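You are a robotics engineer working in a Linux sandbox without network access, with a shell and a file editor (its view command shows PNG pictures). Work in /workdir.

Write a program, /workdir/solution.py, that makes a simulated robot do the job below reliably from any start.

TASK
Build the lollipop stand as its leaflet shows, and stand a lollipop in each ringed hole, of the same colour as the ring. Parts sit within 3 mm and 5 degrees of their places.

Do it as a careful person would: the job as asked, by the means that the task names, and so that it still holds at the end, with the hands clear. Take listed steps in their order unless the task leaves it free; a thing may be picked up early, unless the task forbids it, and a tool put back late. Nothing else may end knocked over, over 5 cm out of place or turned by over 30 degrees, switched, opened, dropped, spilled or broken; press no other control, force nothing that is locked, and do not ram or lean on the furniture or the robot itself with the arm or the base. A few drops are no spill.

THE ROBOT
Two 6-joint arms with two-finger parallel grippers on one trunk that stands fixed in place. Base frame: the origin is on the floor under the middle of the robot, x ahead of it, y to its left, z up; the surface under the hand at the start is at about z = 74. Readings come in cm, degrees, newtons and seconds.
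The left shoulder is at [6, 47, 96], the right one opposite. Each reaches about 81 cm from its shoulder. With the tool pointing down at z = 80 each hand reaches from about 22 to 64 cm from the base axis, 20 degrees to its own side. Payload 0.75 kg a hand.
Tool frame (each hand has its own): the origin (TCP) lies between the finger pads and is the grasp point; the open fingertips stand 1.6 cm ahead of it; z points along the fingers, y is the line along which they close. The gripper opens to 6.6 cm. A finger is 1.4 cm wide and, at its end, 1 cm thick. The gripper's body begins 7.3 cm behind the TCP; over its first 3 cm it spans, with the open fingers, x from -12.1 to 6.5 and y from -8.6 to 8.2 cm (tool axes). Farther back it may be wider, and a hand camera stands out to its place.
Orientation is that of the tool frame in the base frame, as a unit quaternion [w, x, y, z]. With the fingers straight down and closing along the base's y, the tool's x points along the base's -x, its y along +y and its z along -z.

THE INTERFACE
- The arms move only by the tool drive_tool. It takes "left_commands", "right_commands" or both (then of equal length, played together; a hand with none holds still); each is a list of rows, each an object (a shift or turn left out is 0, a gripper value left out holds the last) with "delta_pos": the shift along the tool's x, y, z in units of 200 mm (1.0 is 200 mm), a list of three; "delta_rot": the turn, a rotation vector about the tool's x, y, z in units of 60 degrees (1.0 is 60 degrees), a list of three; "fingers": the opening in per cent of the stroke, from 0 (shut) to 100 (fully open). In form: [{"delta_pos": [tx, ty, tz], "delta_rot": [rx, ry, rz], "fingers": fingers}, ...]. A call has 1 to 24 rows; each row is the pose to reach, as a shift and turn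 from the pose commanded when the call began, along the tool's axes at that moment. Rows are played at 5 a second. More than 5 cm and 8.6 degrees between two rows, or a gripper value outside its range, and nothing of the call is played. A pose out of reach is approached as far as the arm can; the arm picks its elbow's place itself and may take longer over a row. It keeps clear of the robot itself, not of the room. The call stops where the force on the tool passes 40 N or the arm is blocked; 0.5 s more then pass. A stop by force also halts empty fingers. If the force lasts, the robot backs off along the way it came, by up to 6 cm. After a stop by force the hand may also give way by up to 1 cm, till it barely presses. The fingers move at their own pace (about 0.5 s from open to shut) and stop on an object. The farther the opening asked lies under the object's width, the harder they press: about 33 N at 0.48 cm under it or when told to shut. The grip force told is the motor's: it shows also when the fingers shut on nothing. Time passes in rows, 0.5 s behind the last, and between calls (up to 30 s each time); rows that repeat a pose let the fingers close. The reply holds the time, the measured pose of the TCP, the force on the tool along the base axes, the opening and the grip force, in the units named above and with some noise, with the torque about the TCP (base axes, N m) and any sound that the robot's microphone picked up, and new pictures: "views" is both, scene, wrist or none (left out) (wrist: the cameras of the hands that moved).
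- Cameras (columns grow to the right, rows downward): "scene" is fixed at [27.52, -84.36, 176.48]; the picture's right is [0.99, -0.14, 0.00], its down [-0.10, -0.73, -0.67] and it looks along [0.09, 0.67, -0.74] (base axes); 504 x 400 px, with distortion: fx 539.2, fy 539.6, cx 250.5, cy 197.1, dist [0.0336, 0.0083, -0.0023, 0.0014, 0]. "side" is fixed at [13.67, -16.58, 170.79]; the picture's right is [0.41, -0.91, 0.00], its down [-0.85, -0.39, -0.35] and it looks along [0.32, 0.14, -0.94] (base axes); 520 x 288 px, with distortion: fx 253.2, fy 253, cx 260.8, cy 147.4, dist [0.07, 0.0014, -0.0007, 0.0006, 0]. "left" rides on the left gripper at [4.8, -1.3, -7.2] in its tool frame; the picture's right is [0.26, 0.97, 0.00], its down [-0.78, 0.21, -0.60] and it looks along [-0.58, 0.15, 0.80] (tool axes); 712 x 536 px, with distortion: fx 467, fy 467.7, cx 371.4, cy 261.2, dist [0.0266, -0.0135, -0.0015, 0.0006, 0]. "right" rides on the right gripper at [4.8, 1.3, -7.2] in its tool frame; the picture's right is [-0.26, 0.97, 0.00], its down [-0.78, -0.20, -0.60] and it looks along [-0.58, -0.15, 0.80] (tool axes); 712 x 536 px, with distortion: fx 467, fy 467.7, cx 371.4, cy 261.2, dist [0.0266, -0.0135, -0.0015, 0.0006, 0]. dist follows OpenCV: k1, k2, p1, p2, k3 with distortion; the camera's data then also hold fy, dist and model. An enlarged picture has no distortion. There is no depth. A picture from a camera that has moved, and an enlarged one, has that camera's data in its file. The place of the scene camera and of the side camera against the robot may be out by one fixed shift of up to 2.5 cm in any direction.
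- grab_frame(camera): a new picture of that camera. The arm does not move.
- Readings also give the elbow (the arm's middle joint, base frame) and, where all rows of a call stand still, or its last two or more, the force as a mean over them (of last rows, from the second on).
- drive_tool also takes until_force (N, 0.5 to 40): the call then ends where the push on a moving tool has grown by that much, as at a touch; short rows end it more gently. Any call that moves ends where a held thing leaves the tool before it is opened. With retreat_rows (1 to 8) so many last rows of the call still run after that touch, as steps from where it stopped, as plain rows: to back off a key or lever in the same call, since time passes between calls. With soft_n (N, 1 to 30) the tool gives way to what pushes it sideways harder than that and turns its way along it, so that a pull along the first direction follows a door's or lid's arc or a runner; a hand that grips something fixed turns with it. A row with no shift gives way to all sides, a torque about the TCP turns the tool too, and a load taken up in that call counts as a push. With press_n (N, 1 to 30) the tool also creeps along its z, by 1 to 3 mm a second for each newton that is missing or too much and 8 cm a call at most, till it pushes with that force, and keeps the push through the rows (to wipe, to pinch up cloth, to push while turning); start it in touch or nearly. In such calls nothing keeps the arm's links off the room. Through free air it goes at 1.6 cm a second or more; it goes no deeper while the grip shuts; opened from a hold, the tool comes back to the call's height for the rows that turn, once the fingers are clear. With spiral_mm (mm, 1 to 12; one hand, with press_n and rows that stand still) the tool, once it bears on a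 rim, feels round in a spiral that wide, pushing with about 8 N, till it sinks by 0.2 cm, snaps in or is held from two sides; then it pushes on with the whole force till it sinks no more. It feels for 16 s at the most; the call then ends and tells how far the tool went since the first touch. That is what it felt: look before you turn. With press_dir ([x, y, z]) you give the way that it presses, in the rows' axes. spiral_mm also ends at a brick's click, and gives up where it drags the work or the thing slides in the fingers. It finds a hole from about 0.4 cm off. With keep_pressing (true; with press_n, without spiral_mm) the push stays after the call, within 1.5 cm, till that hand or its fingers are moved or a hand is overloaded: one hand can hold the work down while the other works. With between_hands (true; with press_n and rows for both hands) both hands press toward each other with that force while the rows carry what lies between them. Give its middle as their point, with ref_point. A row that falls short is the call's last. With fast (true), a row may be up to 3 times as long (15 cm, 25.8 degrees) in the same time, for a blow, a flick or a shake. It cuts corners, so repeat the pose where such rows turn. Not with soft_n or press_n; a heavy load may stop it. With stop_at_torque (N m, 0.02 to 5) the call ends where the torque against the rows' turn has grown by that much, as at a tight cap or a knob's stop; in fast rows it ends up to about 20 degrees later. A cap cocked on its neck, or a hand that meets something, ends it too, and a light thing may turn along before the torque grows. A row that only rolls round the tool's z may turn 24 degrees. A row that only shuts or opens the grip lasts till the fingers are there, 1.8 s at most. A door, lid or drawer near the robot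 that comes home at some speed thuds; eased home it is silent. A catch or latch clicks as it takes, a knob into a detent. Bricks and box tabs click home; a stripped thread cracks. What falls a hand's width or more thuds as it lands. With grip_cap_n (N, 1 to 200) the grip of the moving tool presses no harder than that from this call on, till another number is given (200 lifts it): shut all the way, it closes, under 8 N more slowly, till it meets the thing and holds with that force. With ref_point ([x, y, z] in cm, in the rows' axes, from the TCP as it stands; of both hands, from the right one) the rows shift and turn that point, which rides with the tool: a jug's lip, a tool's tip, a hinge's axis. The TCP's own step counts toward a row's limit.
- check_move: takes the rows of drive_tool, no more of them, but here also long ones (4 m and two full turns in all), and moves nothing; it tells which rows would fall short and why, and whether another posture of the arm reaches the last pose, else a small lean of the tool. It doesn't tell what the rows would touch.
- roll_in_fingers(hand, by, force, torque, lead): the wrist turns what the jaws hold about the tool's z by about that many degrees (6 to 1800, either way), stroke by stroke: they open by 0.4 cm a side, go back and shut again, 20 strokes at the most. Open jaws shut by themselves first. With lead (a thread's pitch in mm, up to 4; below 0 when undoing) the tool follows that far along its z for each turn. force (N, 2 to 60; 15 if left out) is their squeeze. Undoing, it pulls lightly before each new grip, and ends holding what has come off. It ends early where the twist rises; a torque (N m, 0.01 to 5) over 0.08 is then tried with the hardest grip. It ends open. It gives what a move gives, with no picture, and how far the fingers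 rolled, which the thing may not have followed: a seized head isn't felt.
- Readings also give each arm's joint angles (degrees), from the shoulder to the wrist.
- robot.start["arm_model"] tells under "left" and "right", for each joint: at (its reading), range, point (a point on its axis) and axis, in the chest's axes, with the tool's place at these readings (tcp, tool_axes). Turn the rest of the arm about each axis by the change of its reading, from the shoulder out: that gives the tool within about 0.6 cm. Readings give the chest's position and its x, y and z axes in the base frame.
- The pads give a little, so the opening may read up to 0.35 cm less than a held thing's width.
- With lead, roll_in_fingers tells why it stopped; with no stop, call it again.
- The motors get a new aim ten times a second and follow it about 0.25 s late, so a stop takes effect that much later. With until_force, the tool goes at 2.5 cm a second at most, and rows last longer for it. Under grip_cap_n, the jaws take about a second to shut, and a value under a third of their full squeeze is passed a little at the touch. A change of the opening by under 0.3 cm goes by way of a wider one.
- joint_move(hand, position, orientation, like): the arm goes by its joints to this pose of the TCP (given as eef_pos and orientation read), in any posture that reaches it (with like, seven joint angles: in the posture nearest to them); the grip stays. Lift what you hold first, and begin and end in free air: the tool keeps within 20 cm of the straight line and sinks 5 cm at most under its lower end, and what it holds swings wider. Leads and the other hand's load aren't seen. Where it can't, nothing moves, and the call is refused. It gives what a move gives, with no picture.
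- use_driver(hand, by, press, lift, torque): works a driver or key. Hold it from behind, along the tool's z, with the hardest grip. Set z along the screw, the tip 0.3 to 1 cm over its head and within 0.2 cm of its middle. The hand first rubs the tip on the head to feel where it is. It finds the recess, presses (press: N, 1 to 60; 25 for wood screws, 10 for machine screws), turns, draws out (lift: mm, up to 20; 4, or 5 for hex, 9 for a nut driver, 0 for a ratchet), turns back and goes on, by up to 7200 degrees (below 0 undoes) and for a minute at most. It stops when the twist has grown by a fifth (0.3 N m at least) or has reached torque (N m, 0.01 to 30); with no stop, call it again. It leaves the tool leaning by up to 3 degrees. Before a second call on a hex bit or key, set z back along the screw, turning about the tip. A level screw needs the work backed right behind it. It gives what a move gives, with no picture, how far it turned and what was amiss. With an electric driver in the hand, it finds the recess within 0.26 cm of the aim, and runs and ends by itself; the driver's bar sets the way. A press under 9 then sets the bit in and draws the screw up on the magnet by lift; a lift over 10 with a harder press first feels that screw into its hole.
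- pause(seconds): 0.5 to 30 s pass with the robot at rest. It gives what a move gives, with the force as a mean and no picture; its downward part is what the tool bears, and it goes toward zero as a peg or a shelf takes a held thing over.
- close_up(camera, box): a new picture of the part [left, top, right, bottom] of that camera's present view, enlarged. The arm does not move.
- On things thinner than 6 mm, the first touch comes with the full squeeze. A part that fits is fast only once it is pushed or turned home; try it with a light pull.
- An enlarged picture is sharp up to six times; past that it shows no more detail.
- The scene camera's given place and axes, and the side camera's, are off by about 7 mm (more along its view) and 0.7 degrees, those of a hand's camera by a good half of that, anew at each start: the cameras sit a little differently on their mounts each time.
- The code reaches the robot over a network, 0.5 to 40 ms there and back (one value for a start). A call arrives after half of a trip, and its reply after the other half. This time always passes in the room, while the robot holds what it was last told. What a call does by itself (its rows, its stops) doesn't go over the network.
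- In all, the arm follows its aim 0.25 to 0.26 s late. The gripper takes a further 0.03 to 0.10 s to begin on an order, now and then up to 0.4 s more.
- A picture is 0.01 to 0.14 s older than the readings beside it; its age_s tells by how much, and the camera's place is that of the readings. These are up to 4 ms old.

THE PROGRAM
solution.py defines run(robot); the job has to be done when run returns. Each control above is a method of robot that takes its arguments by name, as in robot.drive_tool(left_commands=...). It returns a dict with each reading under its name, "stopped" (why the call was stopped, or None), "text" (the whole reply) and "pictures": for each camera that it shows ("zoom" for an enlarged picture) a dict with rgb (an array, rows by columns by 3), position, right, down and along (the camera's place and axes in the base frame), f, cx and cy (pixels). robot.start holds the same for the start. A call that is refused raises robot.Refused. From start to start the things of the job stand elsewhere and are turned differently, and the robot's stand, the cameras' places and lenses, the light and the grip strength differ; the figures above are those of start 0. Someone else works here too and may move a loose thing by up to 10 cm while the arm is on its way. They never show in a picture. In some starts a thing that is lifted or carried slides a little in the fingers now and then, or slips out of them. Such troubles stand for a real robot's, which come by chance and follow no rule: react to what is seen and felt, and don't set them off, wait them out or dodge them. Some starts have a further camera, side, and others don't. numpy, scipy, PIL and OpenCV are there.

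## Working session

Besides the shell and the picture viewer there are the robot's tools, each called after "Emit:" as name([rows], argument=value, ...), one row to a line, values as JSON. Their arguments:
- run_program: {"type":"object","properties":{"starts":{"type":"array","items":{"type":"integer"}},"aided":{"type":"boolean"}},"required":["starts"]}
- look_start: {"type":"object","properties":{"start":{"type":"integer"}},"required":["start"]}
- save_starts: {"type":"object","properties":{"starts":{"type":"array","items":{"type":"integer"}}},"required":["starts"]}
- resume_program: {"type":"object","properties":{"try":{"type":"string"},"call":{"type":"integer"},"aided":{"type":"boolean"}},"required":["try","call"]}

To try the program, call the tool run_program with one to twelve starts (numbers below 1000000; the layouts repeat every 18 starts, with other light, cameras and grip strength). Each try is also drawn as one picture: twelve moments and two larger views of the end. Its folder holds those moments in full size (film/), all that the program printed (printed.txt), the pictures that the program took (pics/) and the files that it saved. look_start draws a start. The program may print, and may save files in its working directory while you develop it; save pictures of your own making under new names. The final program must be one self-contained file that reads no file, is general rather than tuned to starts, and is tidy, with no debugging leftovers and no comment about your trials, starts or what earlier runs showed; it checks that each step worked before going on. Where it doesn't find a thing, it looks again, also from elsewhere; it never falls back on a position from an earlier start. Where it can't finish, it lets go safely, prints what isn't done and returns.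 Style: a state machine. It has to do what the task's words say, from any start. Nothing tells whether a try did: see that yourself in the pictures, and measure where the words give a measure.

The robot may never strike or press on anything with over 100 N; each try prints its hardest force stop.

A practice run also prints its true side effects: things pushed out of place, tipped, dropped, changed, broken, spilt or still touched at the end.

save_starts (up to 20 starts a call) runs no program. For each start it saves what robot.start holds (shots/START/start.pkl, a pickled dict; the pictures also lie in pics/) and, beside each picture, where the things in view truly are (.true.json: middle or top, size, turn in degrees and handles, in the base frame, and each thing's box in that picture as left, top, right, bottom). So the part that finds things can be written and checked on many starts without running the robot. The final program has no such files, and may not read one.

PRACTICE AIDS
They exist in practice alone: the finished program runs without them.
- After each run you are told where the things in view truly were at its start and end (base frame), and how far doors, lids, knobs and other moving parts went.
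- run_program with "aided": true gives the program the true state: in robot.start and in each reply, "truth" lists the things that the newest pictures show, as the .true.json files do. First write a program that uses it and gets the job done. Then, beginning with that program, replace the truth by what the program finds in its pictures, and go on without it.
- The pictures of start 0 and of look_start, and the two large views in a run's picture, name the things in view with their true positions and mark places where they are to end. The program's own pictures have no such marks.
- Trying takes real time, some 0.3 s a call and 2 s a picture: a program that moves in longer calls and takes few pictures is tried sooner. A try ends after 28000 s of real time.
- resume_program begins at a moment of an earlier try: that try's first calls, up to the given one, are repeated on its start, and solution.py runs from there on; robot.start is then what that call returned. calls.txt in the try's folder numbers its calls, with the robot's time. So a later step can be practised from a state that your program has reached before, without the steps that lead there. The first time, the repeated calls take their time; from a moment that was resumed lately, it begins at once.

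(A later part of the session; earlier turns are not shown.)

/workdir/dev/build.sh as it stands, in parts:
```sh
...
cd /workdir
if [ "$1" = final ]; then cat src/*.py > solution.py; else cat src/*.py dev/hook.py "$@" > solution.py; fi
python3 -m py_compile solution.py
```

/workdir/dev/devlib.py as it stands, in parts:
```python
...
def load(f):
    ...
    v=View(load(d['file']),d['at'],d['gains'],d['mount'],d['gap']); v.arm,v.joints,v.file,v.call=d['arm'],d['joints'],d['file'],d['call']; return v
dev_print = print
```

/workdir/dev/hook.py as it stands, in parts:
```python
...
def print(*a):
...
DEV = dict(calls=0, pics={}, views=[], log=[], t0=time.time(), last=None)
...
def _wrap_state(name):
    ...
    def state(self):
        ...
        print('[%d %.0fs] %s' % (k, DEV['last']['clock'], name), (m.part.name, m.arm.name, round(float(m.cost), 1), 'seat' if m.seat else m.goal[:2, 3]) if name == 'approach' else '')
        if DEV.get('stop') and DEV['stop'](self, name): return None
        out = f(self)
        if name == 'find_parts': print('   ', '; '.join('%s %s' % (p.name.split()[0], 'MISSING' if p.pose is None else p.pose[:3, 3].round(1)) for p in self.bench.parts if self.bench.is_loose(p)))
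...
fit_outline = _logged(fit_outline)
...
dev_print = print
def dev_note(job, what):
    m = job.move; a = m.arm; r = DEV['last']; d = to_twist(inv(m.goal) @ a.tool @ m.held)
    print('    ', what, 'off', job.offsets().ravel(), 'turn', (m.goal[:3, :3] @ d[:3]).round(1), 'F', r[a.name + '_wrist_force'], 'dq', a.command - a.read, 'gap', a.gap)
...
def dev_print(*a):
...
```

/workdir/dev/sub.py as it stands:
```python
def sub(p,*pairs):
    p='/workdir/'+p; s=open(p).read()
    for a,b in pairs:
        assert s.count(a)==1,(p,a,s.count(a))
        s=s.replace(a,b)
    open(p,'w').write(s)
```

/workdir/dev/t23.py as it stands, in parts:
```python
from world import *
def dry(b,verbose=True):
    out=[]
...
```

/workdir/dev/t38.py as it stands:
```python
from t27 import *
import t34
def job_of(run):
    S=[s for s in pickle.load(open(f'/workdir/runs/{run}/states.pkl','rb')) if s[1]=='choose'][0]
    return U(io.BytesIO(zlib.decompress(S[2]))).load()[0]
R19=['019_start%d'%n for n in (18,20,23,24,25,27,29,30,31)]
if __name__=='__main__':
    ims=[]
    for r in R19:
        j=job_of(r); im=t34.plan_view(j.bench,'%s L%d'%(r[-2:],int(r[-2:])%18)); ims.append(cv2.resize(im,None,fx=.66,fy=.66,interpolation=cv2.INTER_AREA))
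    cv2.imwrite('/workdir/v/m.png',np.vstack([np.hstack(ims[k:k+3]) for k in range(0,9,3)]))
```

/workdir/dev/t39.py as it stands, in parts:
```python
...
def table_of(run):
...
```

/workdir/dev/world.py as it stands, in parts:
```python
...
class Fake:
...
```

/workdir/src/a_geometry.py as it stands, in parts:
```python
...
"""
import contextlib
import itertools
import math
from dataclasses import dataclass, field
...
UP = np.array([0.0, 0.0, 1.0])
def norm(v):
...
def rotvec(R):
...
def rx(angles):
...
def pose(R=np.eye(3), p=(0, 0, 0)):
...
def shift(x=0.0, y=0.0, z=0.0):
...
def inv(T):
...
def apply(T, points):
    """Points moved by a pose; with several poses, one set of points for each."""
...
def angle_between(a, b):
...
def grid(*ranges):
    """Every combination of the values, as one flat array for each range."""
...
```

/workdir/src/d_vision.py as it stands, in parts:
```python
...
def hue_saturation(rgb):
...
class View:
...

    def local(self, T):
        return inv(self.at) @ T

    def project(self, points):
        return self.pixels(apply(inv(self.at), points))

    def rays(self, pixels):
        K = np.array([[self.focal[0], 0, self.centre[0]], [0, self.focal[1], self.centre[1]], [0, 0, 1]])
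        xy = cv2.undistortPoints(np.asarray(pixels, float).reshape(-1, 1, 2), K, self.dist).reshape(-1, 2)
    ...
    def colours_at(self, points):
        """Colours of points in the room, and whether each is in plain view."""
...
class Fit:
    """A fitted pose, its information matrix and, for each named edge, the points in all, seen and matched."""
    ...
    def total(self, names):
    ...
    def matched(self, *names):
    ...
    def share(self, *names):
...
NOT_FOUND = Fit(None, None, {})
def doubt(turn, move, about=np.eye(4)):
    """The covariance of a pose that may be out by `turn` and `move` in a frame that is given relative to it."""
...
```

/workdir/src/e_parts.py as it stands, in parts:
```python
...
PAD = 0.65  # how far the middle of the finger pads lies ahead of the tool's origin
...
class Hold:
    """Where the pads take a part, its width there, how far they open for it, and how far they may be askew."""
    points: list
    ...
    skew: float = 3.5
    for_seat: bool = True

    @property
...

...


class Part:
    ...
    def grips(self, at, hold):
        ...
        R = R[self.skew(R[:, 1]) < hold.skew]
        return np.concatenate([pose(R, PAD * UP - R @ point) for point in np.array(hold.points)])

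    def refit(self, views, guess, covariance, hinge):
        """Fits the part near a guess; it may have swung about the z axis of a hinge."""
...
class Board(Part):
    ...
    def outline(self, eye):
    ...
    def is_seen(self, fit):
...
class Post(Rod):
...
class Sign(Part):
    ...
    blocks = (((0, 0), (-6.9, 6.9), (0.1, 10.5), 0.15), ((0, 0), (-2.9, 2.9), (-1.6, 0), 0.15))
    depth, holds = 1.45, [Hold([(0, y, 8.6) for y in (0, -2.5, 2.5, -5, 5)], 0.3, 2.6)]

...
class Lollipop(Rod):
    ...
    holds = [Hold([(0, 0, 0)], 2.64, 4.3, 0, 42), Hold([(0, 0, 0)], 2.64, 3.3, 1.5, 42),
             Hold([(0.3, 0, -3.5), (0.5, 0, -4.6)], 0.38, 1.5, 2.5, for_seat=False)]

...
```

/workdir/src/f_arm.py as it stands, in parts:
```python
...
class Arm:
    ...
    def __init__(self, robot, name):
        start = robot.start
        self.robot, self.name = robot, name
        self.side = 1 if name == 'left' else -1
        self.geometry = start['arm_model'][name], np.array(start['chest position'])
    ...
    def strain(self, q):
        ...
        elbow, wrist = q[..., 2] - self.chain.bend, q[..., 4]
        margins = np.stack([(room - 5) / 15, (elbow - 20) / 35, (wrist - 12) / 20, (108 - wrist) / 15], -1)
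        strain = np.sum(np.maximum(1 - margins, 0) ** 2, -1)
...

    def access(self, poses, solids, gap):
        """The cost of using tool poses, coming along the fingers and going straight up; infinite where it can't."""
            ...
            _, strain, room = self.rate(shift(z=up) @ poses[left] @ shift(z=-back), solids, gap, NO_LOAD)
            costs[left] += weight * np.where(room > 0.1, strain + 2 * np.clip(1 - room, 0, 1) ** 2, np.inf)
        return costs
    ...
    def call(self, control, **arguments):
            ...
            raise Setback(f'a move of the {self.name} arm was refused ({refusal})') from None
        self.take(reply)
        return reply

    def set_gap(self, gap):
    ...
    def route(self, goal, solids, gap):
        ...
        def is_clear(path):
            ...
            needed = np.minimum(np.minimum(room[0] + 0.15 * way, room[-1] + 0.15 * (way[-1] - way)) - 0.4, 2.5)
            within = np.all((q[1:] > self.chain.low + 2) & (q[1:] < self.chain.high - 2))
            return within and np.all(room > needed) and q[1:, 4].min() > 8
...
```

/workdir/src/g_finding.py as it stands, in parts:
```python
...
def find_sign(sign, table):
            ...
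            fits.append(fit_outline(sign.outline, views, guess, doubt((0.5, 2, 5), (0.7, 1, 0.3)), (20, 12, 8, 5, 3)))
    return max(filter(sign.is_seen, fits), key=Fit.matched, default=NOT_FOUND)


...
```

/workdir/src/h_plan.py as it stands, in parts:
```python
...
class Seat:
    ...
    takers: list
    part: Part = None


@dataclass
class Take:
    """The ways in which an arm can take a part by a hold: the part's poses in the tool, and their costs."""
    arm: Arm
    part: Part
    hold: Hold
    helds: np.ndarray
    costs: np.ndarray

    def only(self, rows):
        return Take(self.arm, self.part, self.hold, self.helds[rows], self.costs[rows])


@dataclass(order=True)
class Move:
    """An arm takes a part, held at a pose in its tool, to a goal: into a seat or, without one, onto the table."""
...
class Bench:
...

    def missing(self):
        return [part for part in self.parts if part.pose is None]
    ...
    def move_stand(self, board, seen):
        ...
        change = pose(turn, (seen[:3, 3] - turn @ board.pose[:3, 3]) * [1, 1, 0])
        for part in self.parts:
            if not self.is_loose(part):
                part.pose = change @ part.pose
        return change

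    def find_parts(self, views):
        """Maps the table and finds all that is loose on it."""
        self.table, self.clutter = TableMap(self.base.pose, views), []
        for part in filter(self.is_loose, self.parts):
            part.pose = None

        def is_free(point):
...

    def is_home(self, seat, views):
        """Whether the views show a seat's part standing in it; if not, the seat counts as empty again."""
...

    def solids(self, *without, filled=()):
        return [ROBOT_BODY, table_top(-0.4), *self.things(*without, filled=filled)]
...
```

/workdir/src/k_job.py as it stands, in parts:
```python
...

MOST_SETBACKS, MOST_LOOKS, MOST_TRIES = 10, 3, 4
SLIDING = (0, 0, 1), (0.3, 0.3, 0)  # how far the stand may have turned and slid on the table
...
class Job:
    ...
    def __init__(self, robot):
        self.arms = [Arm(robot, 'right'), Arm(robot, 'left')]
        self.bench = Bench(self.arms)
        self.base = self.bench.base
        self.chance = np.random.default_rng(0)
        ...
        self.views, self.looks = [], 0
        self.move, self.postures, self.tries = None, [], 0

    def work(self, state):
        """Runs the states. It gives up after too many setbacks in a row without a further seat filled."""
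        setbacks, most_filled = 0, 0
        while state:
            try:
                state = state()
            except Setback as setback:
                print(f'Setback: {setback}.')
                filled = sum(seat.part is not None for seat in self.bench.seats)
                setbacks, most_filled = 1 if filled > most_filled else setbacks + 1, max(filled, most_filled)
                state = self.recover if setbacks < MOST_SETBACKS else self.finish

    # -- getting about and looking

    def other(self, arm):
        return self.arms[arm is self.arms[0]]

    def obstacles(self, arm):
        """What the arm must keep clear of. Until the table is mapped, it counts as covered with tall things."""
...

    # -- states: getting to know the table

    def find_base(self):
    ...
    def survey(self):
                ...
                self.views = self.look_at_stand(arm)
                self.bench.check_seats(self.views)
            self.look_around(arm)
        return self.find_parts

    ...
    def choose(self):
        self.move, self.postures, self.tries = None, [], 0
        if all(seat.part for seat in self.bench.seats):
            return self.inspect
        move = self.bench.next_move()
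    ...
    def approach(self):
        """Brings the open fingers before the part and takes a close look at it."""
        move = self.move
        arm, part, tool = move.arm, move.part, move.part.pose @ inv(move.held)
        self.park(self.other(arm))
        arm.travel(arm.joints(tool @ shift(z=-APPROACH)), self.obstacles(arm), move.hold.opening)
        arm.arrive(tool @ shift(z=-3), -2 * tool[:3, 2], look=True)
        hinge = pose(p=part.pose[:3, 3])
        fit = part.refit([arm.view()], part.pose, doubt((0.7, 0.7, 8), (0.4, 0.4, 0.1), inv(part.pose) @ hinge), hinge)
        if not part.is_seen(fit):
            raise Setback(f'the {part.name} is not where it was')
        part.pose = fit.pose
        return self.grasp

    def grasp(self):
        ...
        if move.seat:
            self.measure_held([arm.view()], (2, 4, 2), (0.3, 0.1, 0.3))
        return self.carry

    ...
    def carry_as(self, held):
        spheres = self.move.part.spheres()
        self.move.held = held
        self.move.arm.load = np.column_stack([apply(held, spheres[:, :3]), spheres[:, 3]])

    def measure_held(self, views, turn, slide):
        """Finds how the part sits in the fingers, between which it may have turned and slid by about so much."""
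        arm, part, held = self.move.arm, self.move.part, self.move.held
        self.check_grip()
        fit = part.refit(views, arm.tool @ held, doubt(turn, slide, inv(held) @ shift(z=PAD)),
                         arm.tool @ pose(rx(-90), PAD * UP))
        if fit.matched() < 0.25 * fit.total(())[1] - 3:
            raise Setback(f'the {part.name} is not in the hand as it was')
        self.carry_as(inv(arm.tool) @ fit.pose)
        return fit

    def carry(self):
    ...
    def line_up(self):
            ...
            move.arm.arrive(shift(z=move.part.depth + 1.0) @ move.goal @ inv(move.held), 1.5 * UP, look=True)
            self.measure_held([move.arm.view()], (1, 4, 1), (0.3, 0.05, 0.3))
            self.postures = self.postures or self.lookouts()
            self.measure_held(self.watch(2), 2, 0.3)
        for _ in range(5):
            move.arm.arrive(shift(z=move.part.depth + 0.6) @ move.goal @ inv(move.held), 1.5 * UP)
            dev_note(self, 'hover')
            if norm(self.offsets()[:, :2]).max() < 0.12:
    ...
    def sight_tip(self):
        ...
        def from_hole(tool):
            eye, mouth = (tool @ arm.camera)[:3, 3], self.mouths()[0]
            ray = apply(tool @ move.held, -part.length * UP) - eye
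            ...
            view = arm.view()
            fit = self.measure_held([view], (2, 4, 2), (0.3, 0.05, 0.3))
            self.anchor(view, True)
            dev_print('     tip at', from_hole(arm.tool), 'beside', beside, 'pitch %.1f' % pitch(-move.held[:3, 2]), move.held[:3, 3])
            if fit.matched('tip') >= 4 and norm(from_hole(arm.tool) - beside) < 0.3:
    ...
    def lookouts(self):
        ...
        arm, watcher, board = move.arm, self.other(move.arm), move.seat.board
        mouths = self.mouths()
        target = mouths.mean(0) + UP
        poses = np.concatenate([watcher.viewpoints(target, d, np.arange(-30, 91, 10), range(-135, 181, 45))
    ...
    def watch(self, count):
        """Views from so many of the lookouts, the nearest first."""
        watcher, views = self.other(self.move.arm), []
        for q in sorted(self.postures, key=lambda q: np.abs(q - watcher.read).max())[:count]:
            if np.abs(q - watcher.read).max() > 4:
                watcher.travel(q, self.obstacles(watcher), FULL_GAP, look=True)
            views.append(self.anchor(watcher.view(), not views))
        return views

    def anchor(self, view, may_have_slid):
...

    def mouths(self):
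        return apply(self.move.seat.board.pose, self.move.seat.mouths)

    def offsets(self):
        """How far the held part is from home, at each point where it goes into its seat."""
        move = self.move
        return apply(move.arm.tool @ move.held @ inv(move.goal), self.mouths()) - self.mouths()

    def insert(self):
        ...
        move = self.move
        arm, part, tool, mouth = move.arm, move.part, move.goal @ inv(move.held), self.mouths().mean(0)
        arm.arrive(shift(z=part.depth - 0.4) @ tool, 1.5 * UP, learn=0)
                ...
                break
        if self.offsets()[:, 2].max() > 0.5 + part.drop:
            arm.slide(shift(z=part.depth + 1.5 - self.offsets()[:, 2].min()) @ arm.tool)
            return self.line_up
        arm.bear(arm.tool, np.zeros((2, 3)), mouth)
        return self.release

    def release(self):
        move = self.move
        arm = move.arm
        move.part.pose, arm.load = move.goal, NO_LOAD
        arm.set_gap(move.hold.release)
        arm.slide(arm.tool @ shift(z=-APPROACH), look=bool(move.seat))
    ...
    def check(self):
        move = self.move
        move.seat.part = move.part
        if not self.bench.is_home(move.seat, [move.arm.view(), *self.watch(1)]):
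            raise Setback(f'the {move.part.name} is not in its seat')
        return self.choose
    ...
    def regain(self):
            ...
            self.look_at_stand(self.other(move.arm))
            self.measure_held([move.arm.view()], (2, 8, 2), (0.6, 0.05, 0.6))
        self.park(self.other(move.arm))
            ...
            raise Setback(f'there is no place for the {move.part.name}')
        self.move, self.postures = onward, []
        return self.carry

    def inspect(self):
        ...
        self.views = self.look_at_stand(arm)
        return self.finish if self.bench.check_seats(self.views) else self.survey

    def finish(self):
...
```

View /workdir/v/m.png

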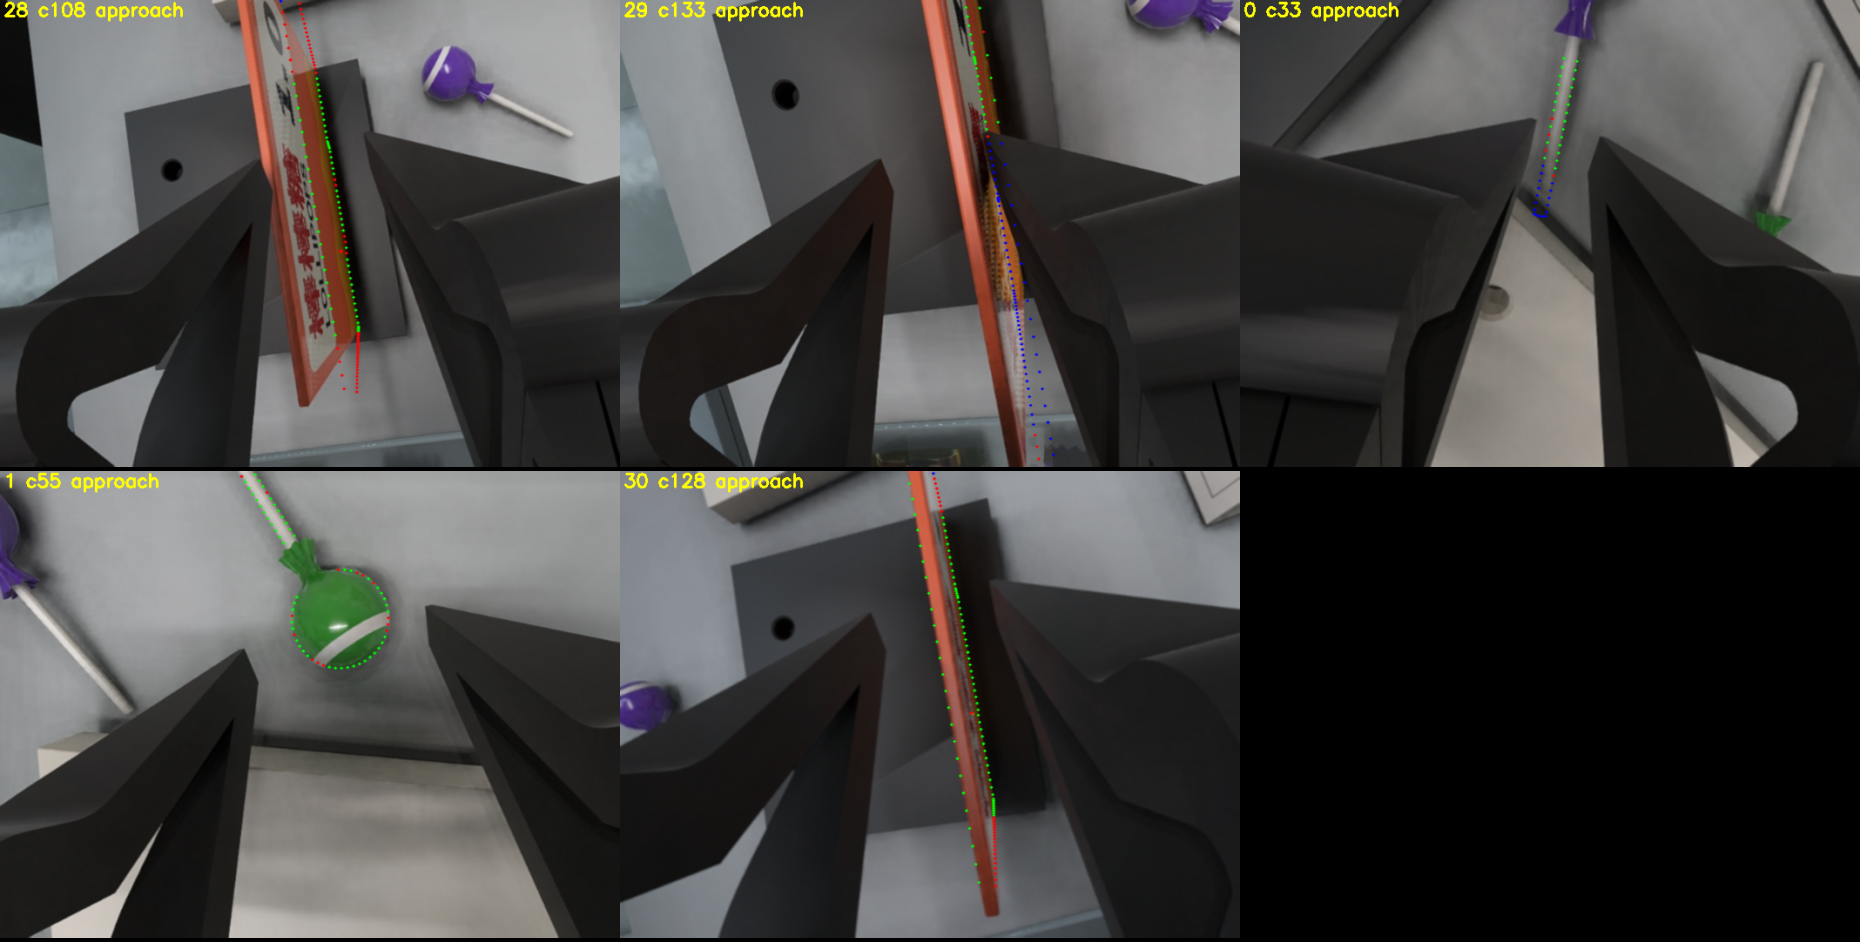

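```bash
cd /workdir/dev; cat t17.py | head -30; cat > t46.py <<'E'
from t39 import *
import t17
for r in ['020_start39','020_start37','020_start44','020_start52']+R19:
    j,t=table_of(r); sign=j.bench.sign; print(r,end=' ')
    for cell, angle in t.strokes('print', (3.5, 5, 6.5, 11.8), 2 * sign.half_width, 1.2, 4):
        guess = t.place(cell, angle - 90, 2.3)
        views = showing(t.views, apply(guess, (0, 0, 7)), 8)
        if views:
            f=fit_outline(sign.outline, views, guess, doubt((0.5, 2, 5), (0.7, 1, 0.3)), (20, 12, 8, 5, 3))
            pts=apply(f.pose,np.stack(grid([0],np.linspace(-6,6,13),np.linspace(6,9.5,4)),-1)); C=[v.colours_at(pts) for v in views]; c=np.vstack([a[b] for a,b in C])
            print('|',f.pose[:2,3].round(),len(views),f.matched(),'%.2f'%f.share('top','side','foot'),'lean %.1f'%(90-angle_between(f.pose[:3,0],UP)),'w%.2f'%np.mean(hue_saturation(c)[1]<0.2),end=' ')
    print()
E
python3 t46.py
```

```text
from devlib import *
import re
def survey(run):
    V=[open_view(d) for d in run_views(run)]; V=[v for v in V if v.call>0]
    s=int(run.split('start')[1]); T=truth(s%18)
    txt=open(f'/workdir/runs/{run}/printed.txt').read(); m=re.search(r'left .*\[([^\]]*)\] (\S+)\n',txt)
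    B=pose(rz(float(m[2])),[float(x) for x in m[1].split()]); Bt=shift(*[t for t in T if t['name']=='stand base'][0]['centre'][:2],76.6)
    return V,T,B,B@inv(Bt)
RUNS=sorted(os.path.basename(f) for f in glob.glob('/workdir/runs/01[01]_*'))
if __name__=='__main__':
  for run in RUNS:
    V,T,B,W=survey(run); base=Base('b'); base.pose=B; shelf=Shelf('s'); t0=time.time()
    F=[F for v in V for F in [find_board(shelf,v,75.8)] if F]; shelf.pose=max(F,key=lambda f:f.matched()).pose
    tr={t['name']:apply(W,t['centre']) for t in T}
    print(run,len(V),'shelf',len(F),apply(shelf.pose,(0,0,-.9))-tr['stand shelf'],'%.1fs'%(time.time()-t0))
    for c in list(base.rings)+list(shelf.rings)+['brown']:
        L=Lollipop(c); t0=time.time(); F=find_lollipop(L,V,base.solids()+shelf.solids())
        if not F: print('   ',c,'NOT FOUND'); continue
        cols=np.array([v.colours_at(F.pose[:3,3]+np.random.normal(0,.4,(30,3)))[0] for v in showing(V,F.pose[:3,3])]).reshape(-1,3); col=np.median(cols,0)
        e=apply(F.pose,(0,0,-3.1))-tr.get(L.name,np.nan)
        if norm(e)>.35 or c in('brown','orange') or F.share('stick')<.5: print('   ',c,e,'z %.2f tilt %.0f'%(F.pose[2,3],angle_between(F.pose[:3,2],UP)),'head %.2f stick %.2f'%(F.share('head'),F.share('stick')),col,np.array(hue_saturation(col)),'%.1fs'%(time.time()-t0))
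020_start39 | [38. 36.] 3 111 0.21 lean 4.0 w0.11 | [41. 36.] 3 117 0.25 lean 1.9 w0.02 | [34. 43.] 2 74 0.42 lean -2.7 w0.03 | [31. 43.] 1 30 0.24 lean 0.8 w0.05 
020_start37 | [ 46. -22.] 6 551 0.81 lean -2.1 w0.49 | [ 45. -20.] 6 306 0.44 lean -2.2 w0.49 | [40. 48.] 4 123 0.25 lean 0.1 w0.06 | [37. 48.] 5 158 0.25 lean -0.0 w0.64 
020_start44 | [ 46. -32.] 7 628 0.82 lean -2.1 w0.60 | [37. 38.] 1 61 0.38 lean 5.0 w0.06 | [43. 31.] 4 134 0.23 lean 4.1 w0.08 | [49. 31.] 3 158 0.31 lean -4.2 w0.04 
020_start52 | [ 52. -32.] 4 355 0.83 lean -2.3 w0.59 | [49. 31.] 5 191 0.30 lean 2.7 w0.07 | [ 53. -29.] 6 162 0.30 lean -1.6 w0.54 | [46. 31.] 4 145 0.27 lean 2.7 w0.12 
019_start18 | [49. 36.] 4 210 0.44 lean 2.9 w0.03 | [ 59. -24.] 4 426 0.91 lean -2.0 w0.56 | [45. 36.] 2 141 0.36 lean 0.6 w0.49 | [57. 43.] 2 88 0.42 lean 2.0 w0.00 
019_start20 | [49. 32.] 4 198 0.39 lean 0.7 w0.00 | [43. 31.] 3 114 0.36 lean 2.3 w0.16 | [ 58. -33.] 5 373 0.92 lean -1.9 w0.57 | [56. 39.] 2 112 0.47 lean 0.7 w0.00 
019_start23 | [43. 41.] 1 72 0.41 lean -4.2 w0.10 | [ 47. -23.] 3 303 0.91 lean -2.1 w0.52 | [49. 41.] 1 34 0.25 lean -3.5 w0.18 | [39. 41.] 2 49 0.16 lean 2.0 w0.02 
019_start24 | [ 48. -22.] 4 341 0.88 lean -2.2 w0.29 | [ 47. -20.] 5 225 0.43 lean -2.1 w0.31 | [37. 47.] 2 58 0.20 lean -4.4 w0.55 | [44. 41.] 3 146 0.21 lean -2.9 w0.21 
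019_start25 | [ 57. -24.] 4 353 0.93 lean -1.3 w0.21 | [39. 48.] 1 36 0.29 lean -1.4 w0.30 | [43. 41.] 2 108 0.27 lean -3.6 w0.14 | [48. 41.] 3 148 0.29 lean 1.3 w0.15 
019_start27 | [ 39. -24.] 7 701 0.93 lean -2.1 w0.64 | [32. 48.] 3 127 0.36 lean -0.6 w0.40 | [ 39. -26.] 7 393 0.49 lean -2.0 w0.64 | [43. 41.] 4 194 0.26 lean 2.2 w0.03 
019_start29 | [ 56. -29.] 3 279 0.94 lean -2.0 w0.57 | [37. 38.] 2 71 0.31 lean 3.1 w0.35 | [43. 31.] 5 162 0.23 lean 4.0 w0.09 | [48. 31.] 3 162 0.30 lean -3.6 w0.04 
019_start30 | [36. 48.] 2 59 0.37 lean -0.7 w0.03 | [ 47. -24.] 4 474 0.94 lean -2.2 w0.45 | [44. 41.] 3 119 0.27 lean 1.7 w0.06 | [41. 48.] 1 28 0.31 lean 4.1 w0.00 
019_start31 | [ 44. -31.] 6 519 0.91 lean -2.0 w0.76 | [43. 31.] 4 166 0.26 lean 3.1 w0.06 | [37. 38.] 2 92 0.35 lean 4.1 w0.32 | [49. 31.] 3 165 0.33 lean 0.1 w0.05 
```

```bash
cd /workdir/dev; python3 - <<'E'
from sub import sub
import re
sub('src/d_vision.py',
('''    def local(self, T):
        return inv(self.at) @ T
''','''    def local(self, T):
        return inv(self.at) @ T

    def in_frame(self, frame):
        view = copy.copy(self)
        view.at = inv(frame) @ self.at
        return view
'''))
sub('src/a_geometry.py',("import contextlib\n","import contextlib\nimport copy\n"))
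sub('src/g_finding.py',
("(3.5, 5, 6.5, 11.8), 2 * sign.half_width, 1.2, 4):","(3.5, 5, 6.5, 11.8), 2 * sign.half_width, 1.2, 14):"),
("    return max(filter(sign.is_seen, fits), key=Fit.matched, default=NOT_FOUND)\n","    fits = [fit for fit in fits if sign.is_seen(fit) and fit.share('top', 'side', 'foot') > 0.6]\n    return max(fits, key=Fit.matched, default=NOT_FOUND)\n"))
sub('src/f_arm.py',
("        self.robot, self.name = robot, name\n","        self.robot, self.name, self.other = robot, name, None\n"),
("        self.take(reply)\n        return reply","        self.take(reply)\n        self.other.take(reply)\n        return reply"),
("np.stack([(room - 5) / 15,","np.stack([(room - 2) / 18,"),
("within = np.all((q[1:] > self.chain.low + 2) & (q[1:] < self.chain.high - 2))","within = np.all((q[1:] > self.chain.low + 1) & (q[1:] < self.chain.high - 1))"),
)
sub('src/e_parts.py',
('''    """Where the pads take a part, its width there, how far they open for it, and how far they may be askew."""''',
'''    """Where the pads take a part, its width there, how far they open for it, how far they may be askew,
    and how far ahead of the tool's origin it sits."""'''),
("    for_seat: bool = True\n","    depth: float = PAD\n    for_seat: bool = True\n"),
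("pose(R, PAD * UP - R @ point)","pose(R, hold.depth * UP - R @ point)"),
("[Hold([(0, y, 8.6) for y in (0, -2.5, 2.5, -5, 5)], 0.3, 2.6)]","[Hold([(0, y, 8.6) for y in (0, -2.5, 2.5, -5, 5)], 0.3, 4.5)]"),
("             Hold([(0.3, 0, -3.5), (0.5, 0, -4.6)], 0.38, 1.5, 2.5, for_seat=False)]",
"             Hold([(0, 0, 0)], 2.64, 3.2, 2.5, 50, 1.05, for_seat=False),\n             Hold([(0, 0, z) for z in (-3.3, -4.4, -5.5)], 0.38, 1.4, 2.5, 8, 1.1, for_seat=False)]"),
)
s=open('/workdir/src/k_job.py').read()
s=s.replace('''    def other(self, arm):
        return self.arms[arm is self.arms[0]]

''','')
s=re.sub(r'self\.other\(([a-z_.]+)\)',r'\1.other',s)
s=s.replace("        self.bench = Bench(self.arms)\n","        self.arms[1].other, self.arms[0].other = self.arms\n        self.bench = Bench(self.arms)\n")
open('/workdir/src/k_job.py','w').write(s)
E
grep -n "other" ../src/k_job.py | head -30
cat > t47.py <<'E'
"""cache of benches with real maps, one for each layout"""
from t39 import *
import t17
RUNS={0:'019_start18',1:'020_start37',2:'019_start20',3:'020_start39',4:'011_start4',5:'019_start23',6:'019_start24',7:'019_start25',8:'020_start44',9:'019_start27',10:'010_start10',11:'019_start29',12:'019_start30',13:'019_start31',16:'020_start52',17:'011_start17'}
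from world import Fake
def build(n,r):
    R=Fake(n); arms=[Arm(R,'right'),Arm(R,'left')]; b=Bench(arms)
    if r[:3] in('010','011'): V,T,B,W=t17.survey(r); b.base.pose=B
    else:
        j,t=table_of(r); V=t.views; b.base.pose=j.base.pose
        for a,o in zip(arms,j.arms): a.calibrate(o.errors)
    t0=time.time(); b.find_parts(V); b.table.views=[]; b.table.tints={}
    for a in arms: a.robot=a.lens=a.picture=None
    print(n,r,'missing',[p.name for p in b.missing()],'sign',None if b.sign.pose is None else b.sign.pose[:3,3],'%.0fs'%(time.time()-t0),flush=True)
    pickle.dump(b,open(f'/workdir/dev/bench{n}.pkl','wb'))
if __name__=='__main__':
    for n in map(int,sys.argv[1:]): build(n,RUNS[n])
E
sed -i 's/^dev_print = print/dev_print = lambda *a: None if a[0].strip()=="?" else print(*a)/' devlib.py
(python3 t47.py 0 1 2 3 4 5 6 7 > /tmp/a.txt 2>&1 &) ; python3 t47.py 8 9 10 11 12 13 16 17; sleep 10; cat /tmp/a.txt
```

```text
28:        self.arms[1].other, self.arms[0].other = self.arms
52:        solids = [arm.other.solid()]
82:        """Looks at each part of the table on the arm's side; each further round goes to other viewpoints."""
109:                self.park(arm.other)
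122:            self.park(arm.other)
147:            self.park(arm.other)
178:        self.park(arm.other)
285:        arm, watcher, board = move.arm, move.arm.other, move.seat.board
315:        watcher, views = self.move.arm.other, []
404:            self.look_at_stand(move.arm.other)
406:        self.park(move.arm.other)
422:        self.park(arm.other)
8 020_start44 missing [] sign [ 45.8  -31.84  76.26] 19s
9 019_start27 missing [] sign [ 39.17 -24.5   76.39] 20s
10 010_start10 missing [] sign [ 60.92 -28.88  76.02] 14s
11 019_start29 missing [] sign [ 56.48 -29.24  76.33] 19s
12 019_start30 missing [] sign [ 47.46 -24.38  76.4 ] 21s
13 019_start31 missing [] sign [ 44.21 -30.76  76.28] 21s
16 020_start52 missing [] sign [ 52.24 -31.54  76.43] 23s
17 011_start17 missing [] sign [ 54.84 -29.21  76.41] 18s
0 019_start18 missing [] sign [ 59.   -23.9   76.35] 19s
1 020_start37 missing [] sign [ 45.79 -22.06  76.2 ] 22s
2 019_start20 missing [] sign [ 58.21 -33.25  76.39] 19s
3 020_start39 missing [] sign [ 51.86 -28.5   76.27] 19s
4 011_start4 missing [] sign [ 42.78 -29.44  76.34] 22s
5 019_start23 missing [] sign [ 47.34 -23.42  76.23] 19s
6 019_start24 missing [] sign [ 48.1  -22.11  76.41] 20s
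7 019_start25 missing [] sign [ 57.02 -23.7   76.28] 23s
```

```bash
cd /workdir/dev; python3 - <<'E'
from sub import sub
s=open('/workdir/src/h_plan.py').read()
a=s.index("    def is_home(self"); b=s.index("    def solids(self")
s=s[:a]+'''    def is_home(self, seat, at):
        """Whether a part with this pose sits in its seat."""
        if at is None:
            return False
        home = self.home(seat) @ seat.part.turns
        home = home[np.argmin(norm(rotvec((inv(home) @ at)[:, :3, :3])))]
        offsets = seat.offsets(at, home)
        dev_print('     home?', seat.name, offsets.ravel(), angle_between(at[:3, 2], home[:3, 2]))
        return (angle_between(at[:3, 2], home[:3, 2]) < 6 and norm(offsets[:, :2]).max() < 0.4
                and offsets[:, 2].max() < 0.4)

    def check_seats(self, views):
        """Checks the filled seats that bear nothing else; those that are not in order count as empty again."""
        filled = [seat for seat in self.seats if seat.part]
        bearing = self.posts * (not self.is_loose(self.shelf)) + [seat.board for seat in filled]
        for seat in filled:
            if seat.part not in bearing:
                at = seat.sight(seat.part.pose, views)
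                if not self.is_home(seat, at):
                    seat.part.pose, seat.part = at, None

    def is_at_a_seat(self, part):
        return part.pose is not None and any(norm(part.pose[:3, 3] - self.home(seat)[:3, 3]) < 2
                                             for seat in self.seats if part in seat.takers)

'''+s[b:]
open('/workdir/src/h_plan.py','w').write(s)
sub('src/h_plan.py',
('''    part: Part = None


@dataclass
class Take''','''    part: Part = None

    def entries(self):
        return apply(self.board.pose, self.mouths)

    def offsets(self, at, home):
        """How far a part is from its home, at each point where it goes in."""
        return apply(at @ inv(home), self.entries()) - self.entries()

    def sight(self, at, views):
        """The pose of a part that is thought to be in the seat, or None if the views don't show it there."""
        part, mouth = self.takers[0], inv(at) @ pose(p=self.entries().mean(0))
        fit = fit_outline(part.outline, views, at, doubt(2, (0.1, 0.1, 0.5), mouth), (22, 14, 9, 6, 4))
        return fit.pose if part.is_seen(fit) else None


@dataclass
class Take'''),
('''        """Maps the table and finds all that is loose on it."""''','''        """Maps the table and finds all that is loose on it, but for a part that is known to be half in its seat."""'''),
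('''        for part in filter(self.is_loose, self.parts):
            part.pose = None
''','''        for part in self.parts:
            if self.is_loose(part) and not self.is_at_a_seat(part):
                part.pose = None
'''),
('''    def missing(self):''','''    def filled(self):
        return sum(seat.part is not None for seat in self.seats)

    def missing(self):'''))
sub('src/k_job.py',
("MOST_SETBACKS, MOST_LOOKS, MOST_TRIES = 10, 3, 4","MOST_EFFORT, MOST_LOOKS, MOST_TRIES = 40, 3, 4"),
('''        self.move, self.postures, self.tries = None, [], 0

    def work(self, state):
        """Runs the states. It gives up after too many setbacks in a row without a further seat filled."""
        setbacks, most_filled = 0, 0
        while state:
            try:
                state = state()
            except Setback as setback:
                print(f'Setback: {setback}.')
                filled = sum(seat.part is not None for seat in self.bench.seats)
                setbacks, most_filled = 1 if filled > most_filled else setbacks + 1, max(filled, most_filled)
                state = self.recover if setbacks < MOST_SETBACKS else self.finish
''','''        self.move, self.aim, self.postures, self.tries = None, None, [], 0

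    def work(self, state):
        """Runs the states. It gives up after too many moves and setbacks without a further seat filled."""
        effort, most_filled = 0, 0
        while state and effort < MOST_EFFORT:
            try:
                state = state()
            except Setback as setback:
                print(f'Setback: {setback}.')
                state = self.recover
            effort += (state == self.choose) + 3 * (state == self.recover)
            if state == self.choose and self.bench.filled() > most_filled:
                effort, most_filled = 0, self.bench.filled()
        self.finish()
'''),
('''    # -- states: getting to know the table
''','''    def look_closely(self):
        """A view of the part to be taken, from near its grip and with the tool turned as for the grip."""
        arm, part = self.move.arm, self.move.part
        shifts = np.stack(grid((0, -3, 3, 6), (0, -5, 5), (-APPROACH, -8, -11)), -1)
        poses = part.pose @ inv(self.move.held) @ pose(p=shifts)
        q, strain, room = arm.rate(poses, self.obstacles(arm), FULL_GAP)
        sizes = np.zeros(len(poses))
        for i in np.flatnonzero(room > 1):
            camera = inv(poses[i] @ arm.camera) @ part.pose
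            points = np.vstack([edge.points for edge in part.outline(inv(camera)[:3, 3])])
            pixels = arm.lens.pixels(apply(camera, points))[arm.pictures(poses[i], apply(part.pose, points))]
            if len(pixels):
                sizes[i] = math.sqrt(cv2.contourArea(cv2.convexHull(np.float32(pixels)))) * camera[2, 3]
        best = np.argmax(sizes / (sizes.max() + 1) - 0.02 * norm(shifts) - 0.1 * np.minimum(strain, 5))
        if sizes[best]:
            arm.travel(q[best], self.obstacles(arm), FULL_GAP, look=True)
        else:
            arm.travel(arm.joints(poses[0]), self.obstacles(arm), self.move.hold.opening, look=True)
        return arm.view()

    # -- states: getting to know the table
'''),
("        if all(seat.part for seat in self.bench.seats):\n            return self.inspect","        if self.bench.filled() == len(self.bench.seats):\n            return self.inspect"),
('''        """Brings the open fingers before the part and takes a close look at it."""
        move = self.move
        arm, part, tool = move.arm, move.part, move.part.pose @ inv(move.held)
        self.park(arm.other)
        arm.travel(arm.joints(tool @ shift(z=-APPROACH)), self.obstacles(arm), move.hold.opening)
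        arm.arrive(tool @ shift(z=-3), -2 * tool[:3, 2], look=True)
        hinge = pose(p=part.pose[:3, 3])
        fit = part.refit([arm.view()], part.pose, doubt((0.7, 0.7, 8), (0.4, 0.4, 0.1), inv(part.pose) @ hinge), hinge)
        if not part.is_seen(fit):
            raise Setback(f'the {part.name} is not where it was')
        part.pose = fit.pose
        return self.grasp
''','''        """Takes a close look at the part and brings the open fingers before it."""
        move = self.move
        arm, part, hinge = move.arm, move.part, pose(p=move.part.pose[:3, 3])
        self.park(arm.other)
        covariance = doubt((0.7, 0.7, 8), (0.4, 0.4, 0.1), inv(part.pose) @ hinge)
        fit = part.refit([self.look_closely()], part.pose, covariance, hinge)
        if not part.is_seen(fit):
            part.pose = None
            raise Setback(f'the {part.name} is not where it was')
        part.pose, tool = fit.pose, fit.pose @ inv(move.held)
        if not np.isfinite(arm.access(tool[None], self.bench.solids(), move.hold.opening, -0.15)[0]):
            return self.choose
        arm.travel(arm.joints(tool @ shift(z=-APPROACH)), self.obstacles(arm), move.hold.opening)
        return self.grasp
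'''),
("            self.measure_held([arm.view()], (2, 4, 2), (0.3, 0.1, 0.3))\n        return self.carry","            self.measure_held(arm.view(), (2, 4, 2), (0.3, 0.1, 0.3))\n        return self.carry"),
('''        self.move.held = held
''','''        self.move.held = self.aim = held
'''),
('''    def measure_held(self, views, turn, slide):
        """Finds how the part sits in the fingers, between which it may have turned and slid by about so much."""
        arm, part, held = self.move.arm, self.move.part, self.move.held
        self.check_grip()
        fit = part.refit(views, arm.tool @ held, doubt(turn, slide, inv(held) @ shift(z=PAD)),
                         arm.tool @ pose(rx(-90), PAD * UP))
        if fit.matched() < 0.25 * fit.total(())[1] - 3:
            raise Setback(f'the {part.name} is not in the hand as it was')
        self.carry_as(inv(arm.tool) @ fit.pose)
        return fit
''','''    def fit_held(self, views, turn, slide):
        """Finds the held part in the tool frame; it may have turned and slid between the fingers by about so much."""
        arm, part, held = self.move.arm, self.move.part, self.move.held
        views = [view.in_frame(arm.tool) for view in views]
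        self.check_grip()
        fit = part.refit(views, held, doubt(turn, slide, inv(held) @ shift(z=PAD)), pose(rx(-90), PAD * UP))
        if fit.matched() < 0.25 * fit.total(())[1] - 3:
            raise Setback(f'the {part.name} is not in the hand as it was')
        return fit

    def measure_held(self, view, turn, slide):
        fit = self.fit_held([view], turn, slide)
        self.carry_as(fit.pose)
        return fit
'''),
('''            self.measure_held([move.arm.view()], (1, 4, 1), (0.3, 0.05, 0.3))
            self.postures = self.postures or self.lookouts()
            self.measure_held(self.watch(2), 2, 0.3)
        for _ in range(5):
            move.arm.arrive(shift(z=move.part.depth + 0.6) @ move.goal @ inv(move.held), 1.5 * UP)
''','''            self.measure_held(move.arm.view(), (1, 4, 1), (0.3, 0.05, 0.3))
            self.postures = self.postures or self.lookouts()
            self.aim = self.fit_held(self.watch(2), 2, 0.3).pose
        for _ in range(5):
            move.arm.arrive(shift(z=move.part.depth + 0.6) @ move.goal @ inv(self.aim), 1.5 * UP)
'''),
("(tool @ arm.camera)[:3, 3], self.mouths()[0]","(tool @ arm.camera)[:3, 3], move.seat.entries()[0]"),
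('''            fit = self.measure_held([view], (2, 4, 2), (0.3, 0.05, 0.3))
            self.anchor(view, True)
''','''            fit = self.measure_held(view, (2, 4, 2), (0.3, 0.05, 0.3))
            self.anchor(view, True)
'''),
("        mouths = self.mouths()\n        target","        mouths = move.seat.entries()\n        target"),
('''        """Views from so many of the lookouts, the nearest first."""
        watcher, views = self.move.arm.other, []
        for q in sorted(self.postures, key=lambda q: np.abs(q - watcher.read).max())[:count]:
            if np.abs(q - watcher.read).max() > 4:
                watcher.travel(q, self.obstacles(watcher), FULL_GAP, look=True)
            views.append(self.anchor(watcher.view(), not views))
        return views
''','''        """Takes views from so many of the lookouts, the nearest first, and yields each at once."""
        watcher = self.move.arm.other
        for i, q in enumerate(sorted(self.postures, key=lambda q: np.abs(q - watcher.read).max())[:count]):
            if np.abs(q - watcher.read).max() > 4:
                watcher.travel(q, self.obstacles(watcher), FULL_GAP, look=True)
            yield self.anchor(watcher.view(), i == 0)
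'''),
('''    def mouths(self):
        return apply(self.move.seat.board.pose, self.move.seat.mouths)

    def offsets(self):
        """How far the held part is from home, at each point where it goes into its seat."""
        move = self.move
        return apply(move.arm.tool @ move.held @ inv(move.goal), self.mouths()) - self.mouths()
''','''    def offsets(self):
        return self.move.seat.offsets(self.move.arm.tool @ self.aim, self.move.goal)
'''),
("move.goal @ inv(move.held), self.mouths().mean(0)","move.goal @ inv(self.aim), move.seat.entries().mean(0)"),
('''        if self.offsets()[:, 2].max() > 0.5 + part.drop:
            arm.slide(shift(z=part.depth + 1.5 - self.offsets()[:, 2].min()) @ arm.tool)
            return self.line_up
        arm.bear(arm.tool, np.zeros((2, 3)), mouth)
        return self.release
''','''        arm.bear(arm.tool, np.zeros((2, 3)), mouth)
        at = move.seat.sight(arm.tool @ self.aim, list(self.watch(1))) if self.postures else arm.tool @ self.aim
        dev_print('     seen', at is not None and move.seat.offsets(at, move.goal).ravel())
        if at is not None and move.seat.offsets(at, move.goal)[:, 2].max() < 0.8:
            return self.release
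        arm.slide(shift(z=part.depth + 1.5 - self.offsets()[:, 2].min()) @ arm.tool)
        return self.line_up
'''),
('''        move.seat.part = move.part
        if not self.bench.is_home(move.seat, [move.arm.view(), *self.watch(1)]):
''','''        move.seat.part, view = move.part, move.arm.view()
        with contextlib.suppress(Setback):
            self.anchor(view, False)
        views = [view, *self.watch(1)]
        if not self.bench.is_home(move.seat, move.seat.sight(move.part.pose, views)):
'''),
("self.measure_held([move.arm.view()], (2, 8, 2), (0.6, 0.05, 0.6))","self.measure_held(move.arm.view(), (2, 8, 2), (0.6, 0.05, 0.6))"),
("        return self.finish if self.bench.check_seats(self.views) else self.survey\n","        self.bench.check_seats(self.views)\n        return self.survey if self.bench.filled() < len(self.bench.seats) else None\n"),
("        self.move, self.postures = onward, []\n","        self.move, self.aim, self.postures = onward, onward.held, []\n"),
)
sub('src/f_arm.py',
("    def access(self, poses, solids, gap):","    def access(self, poses, solids, gap, least=0.1):"),
("np.where(room > 0.1, strain","np.where(room > least, strain"))
sub('dev/hook.py',("a.tool @ m.held)","a.tool @ job.aim)"),
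("        if DEV.get('stop') and DEV['stop'](self, name): return None\n","        if DEV.get('halt') or DEV.get('stop') and DEV['stop'](self, name): DEV['halt'] = 1; return None\n"))
E
sed -i 's/^def dry(b,verbose=True):/def dry(b,verbose=True):/' t23.py
cat > t48.py <<'E'
from t23 import *
def bench(n): return pickle.load(open(f'/workdir/dev/bench{n}.pkl','rb'))
if __name__=='__main__':
  for n in map(int,sys.argv[1:]):
    b=bench(n); print('==',n,b.base.pose[:2,3].round(),end=' '); t0=time.time(); dry(b,len(sys.argv)<3); print('      %.0fs'%(time.time()-t0),flush=True)
E
(python3 t48.py 0 1 2 3 4 5 6 7 > /tmp/a.txt 2>&1 &) ; python3 t48.py 8 9 10 11 12 13 16 17; sleep 20; cat /tmp/a.txt
```

```text
== 8 [47. -9.] pin*r9 posr1 posr1 sher1 sigr1 pinr1 blu*l7 blur1 purr1 oral2 grel2 yell1 redl3
      16s
== 9 [42.  2.]    STUCK ['purple lollipop', 'orange lollipop', 'green lollipop', 'yellow lollipop', 'red lollipop']
pin*l8 blu*l11 gre*l8 red*r10 posr1 posr1 shel1 sigr1 pinl1 blul1
      36s
== 10 [51. -4.] pur*l8 yel*r9 posr1 posr1 sher3 sigr2 pinl2 blul1 purl1 oral3 grer1 yelr1 red*l6 redl1
      16s
== 11 [47. -9.]    STUCK ['pink lollipop', 'orange lollipop', 'green lollipop', 'yellow lollipop', 'red lollipop']
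blu*l10 ora*r9 yel*l10 red*r8 posr1 posr1 sher1 sigr1 blur1 purl5
      47s
== 12 [47.  2.]    STUCK ['green lollipop']
yel*l12 posr2 posr1 shel1 sigr1 pinl1 blul3 purl1 oral1 yell1 redl4
      27s
== 13 [47. -8.]    STUCK ['purple lollipop', 'orange lollipop', 'green lollipop', 'yellow lollipop', 'red lollipop']
yel*l10 posr1 posr1 sher1 sigr1 pinr1 blul2
      21s
== 16 [48. -8.] pur*r8 gre*r7 posr1 posr1 sher1 sigr1 pinl4 blul1 purr1 oral3 grer1 yel*l6 yell1 redl1
      17s
== 17 [47. -8.]    STUCK ['orange lollipop']
pin*r8 pur*l9 gre*r11 posr1 posr1 sher1 sigr1 pinr1 blu*l7 blur1 purl1 grer1 yell1 red*l6 redl1
      28s
== 0 [47. -4.] ora*l9 posr1 posr1 sher1 sigr1 pinl2 blul2 purl1 orar1 gre*l6 grel1 yell4 redl1
      18s
== 1 [47.  1.] pur*r7 yel*l7 posr2 posr1 shel1 sigr1 pinl1 blul1 purr1 oral1 grel1 yell1 red*l7 redl1
      16s
== 2 [47. -8.]    STUCK ['pink lollipop', 'orange lollipop', 'green lollipop', 'yellow lollipop', 'red lollipop']
gre*l12 posr1 posr1 sher1 sigr1 blul1 purl1
      27s
== 3 [41. -4.] pur*l11 gre*r8 yel*l10 posr1 posr1 sher1 sigr1 pinl4 blu*l6 blur1 purl1 orar1 grer2 yell1 redl1
      22s
== 4 [42. -4.] ora*l8 gre*r7 posr1 posr1 sher1 sigr1 pinl3 blu*l7 blur1 pur*l6 purr1 oral1 grer1 yell1 redl1
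      27s
== 5 [47.  2.]    STUCK ['purple lollipop', 'orange lollipop', 'green lollipop', 'yellow lollipop', 'red lollipop']
yel*l7 posr2 posr1 shel2 sigr1 pinl3 blul1
      29s
== 6 [48.  1.]    STUCK ['red lollipop']
pin*l7 posr2 posr1 sher3 sigr1 pinl1 blul3 purl0 oral1 grel1 yell5
      22s
== 7 [47.  2.] gre*r11 posr2 posr1 sher2 sigr1 pinl1 blul1 purl2 ora*l6 orar1 grer1 yell1 redl2
      16s
```

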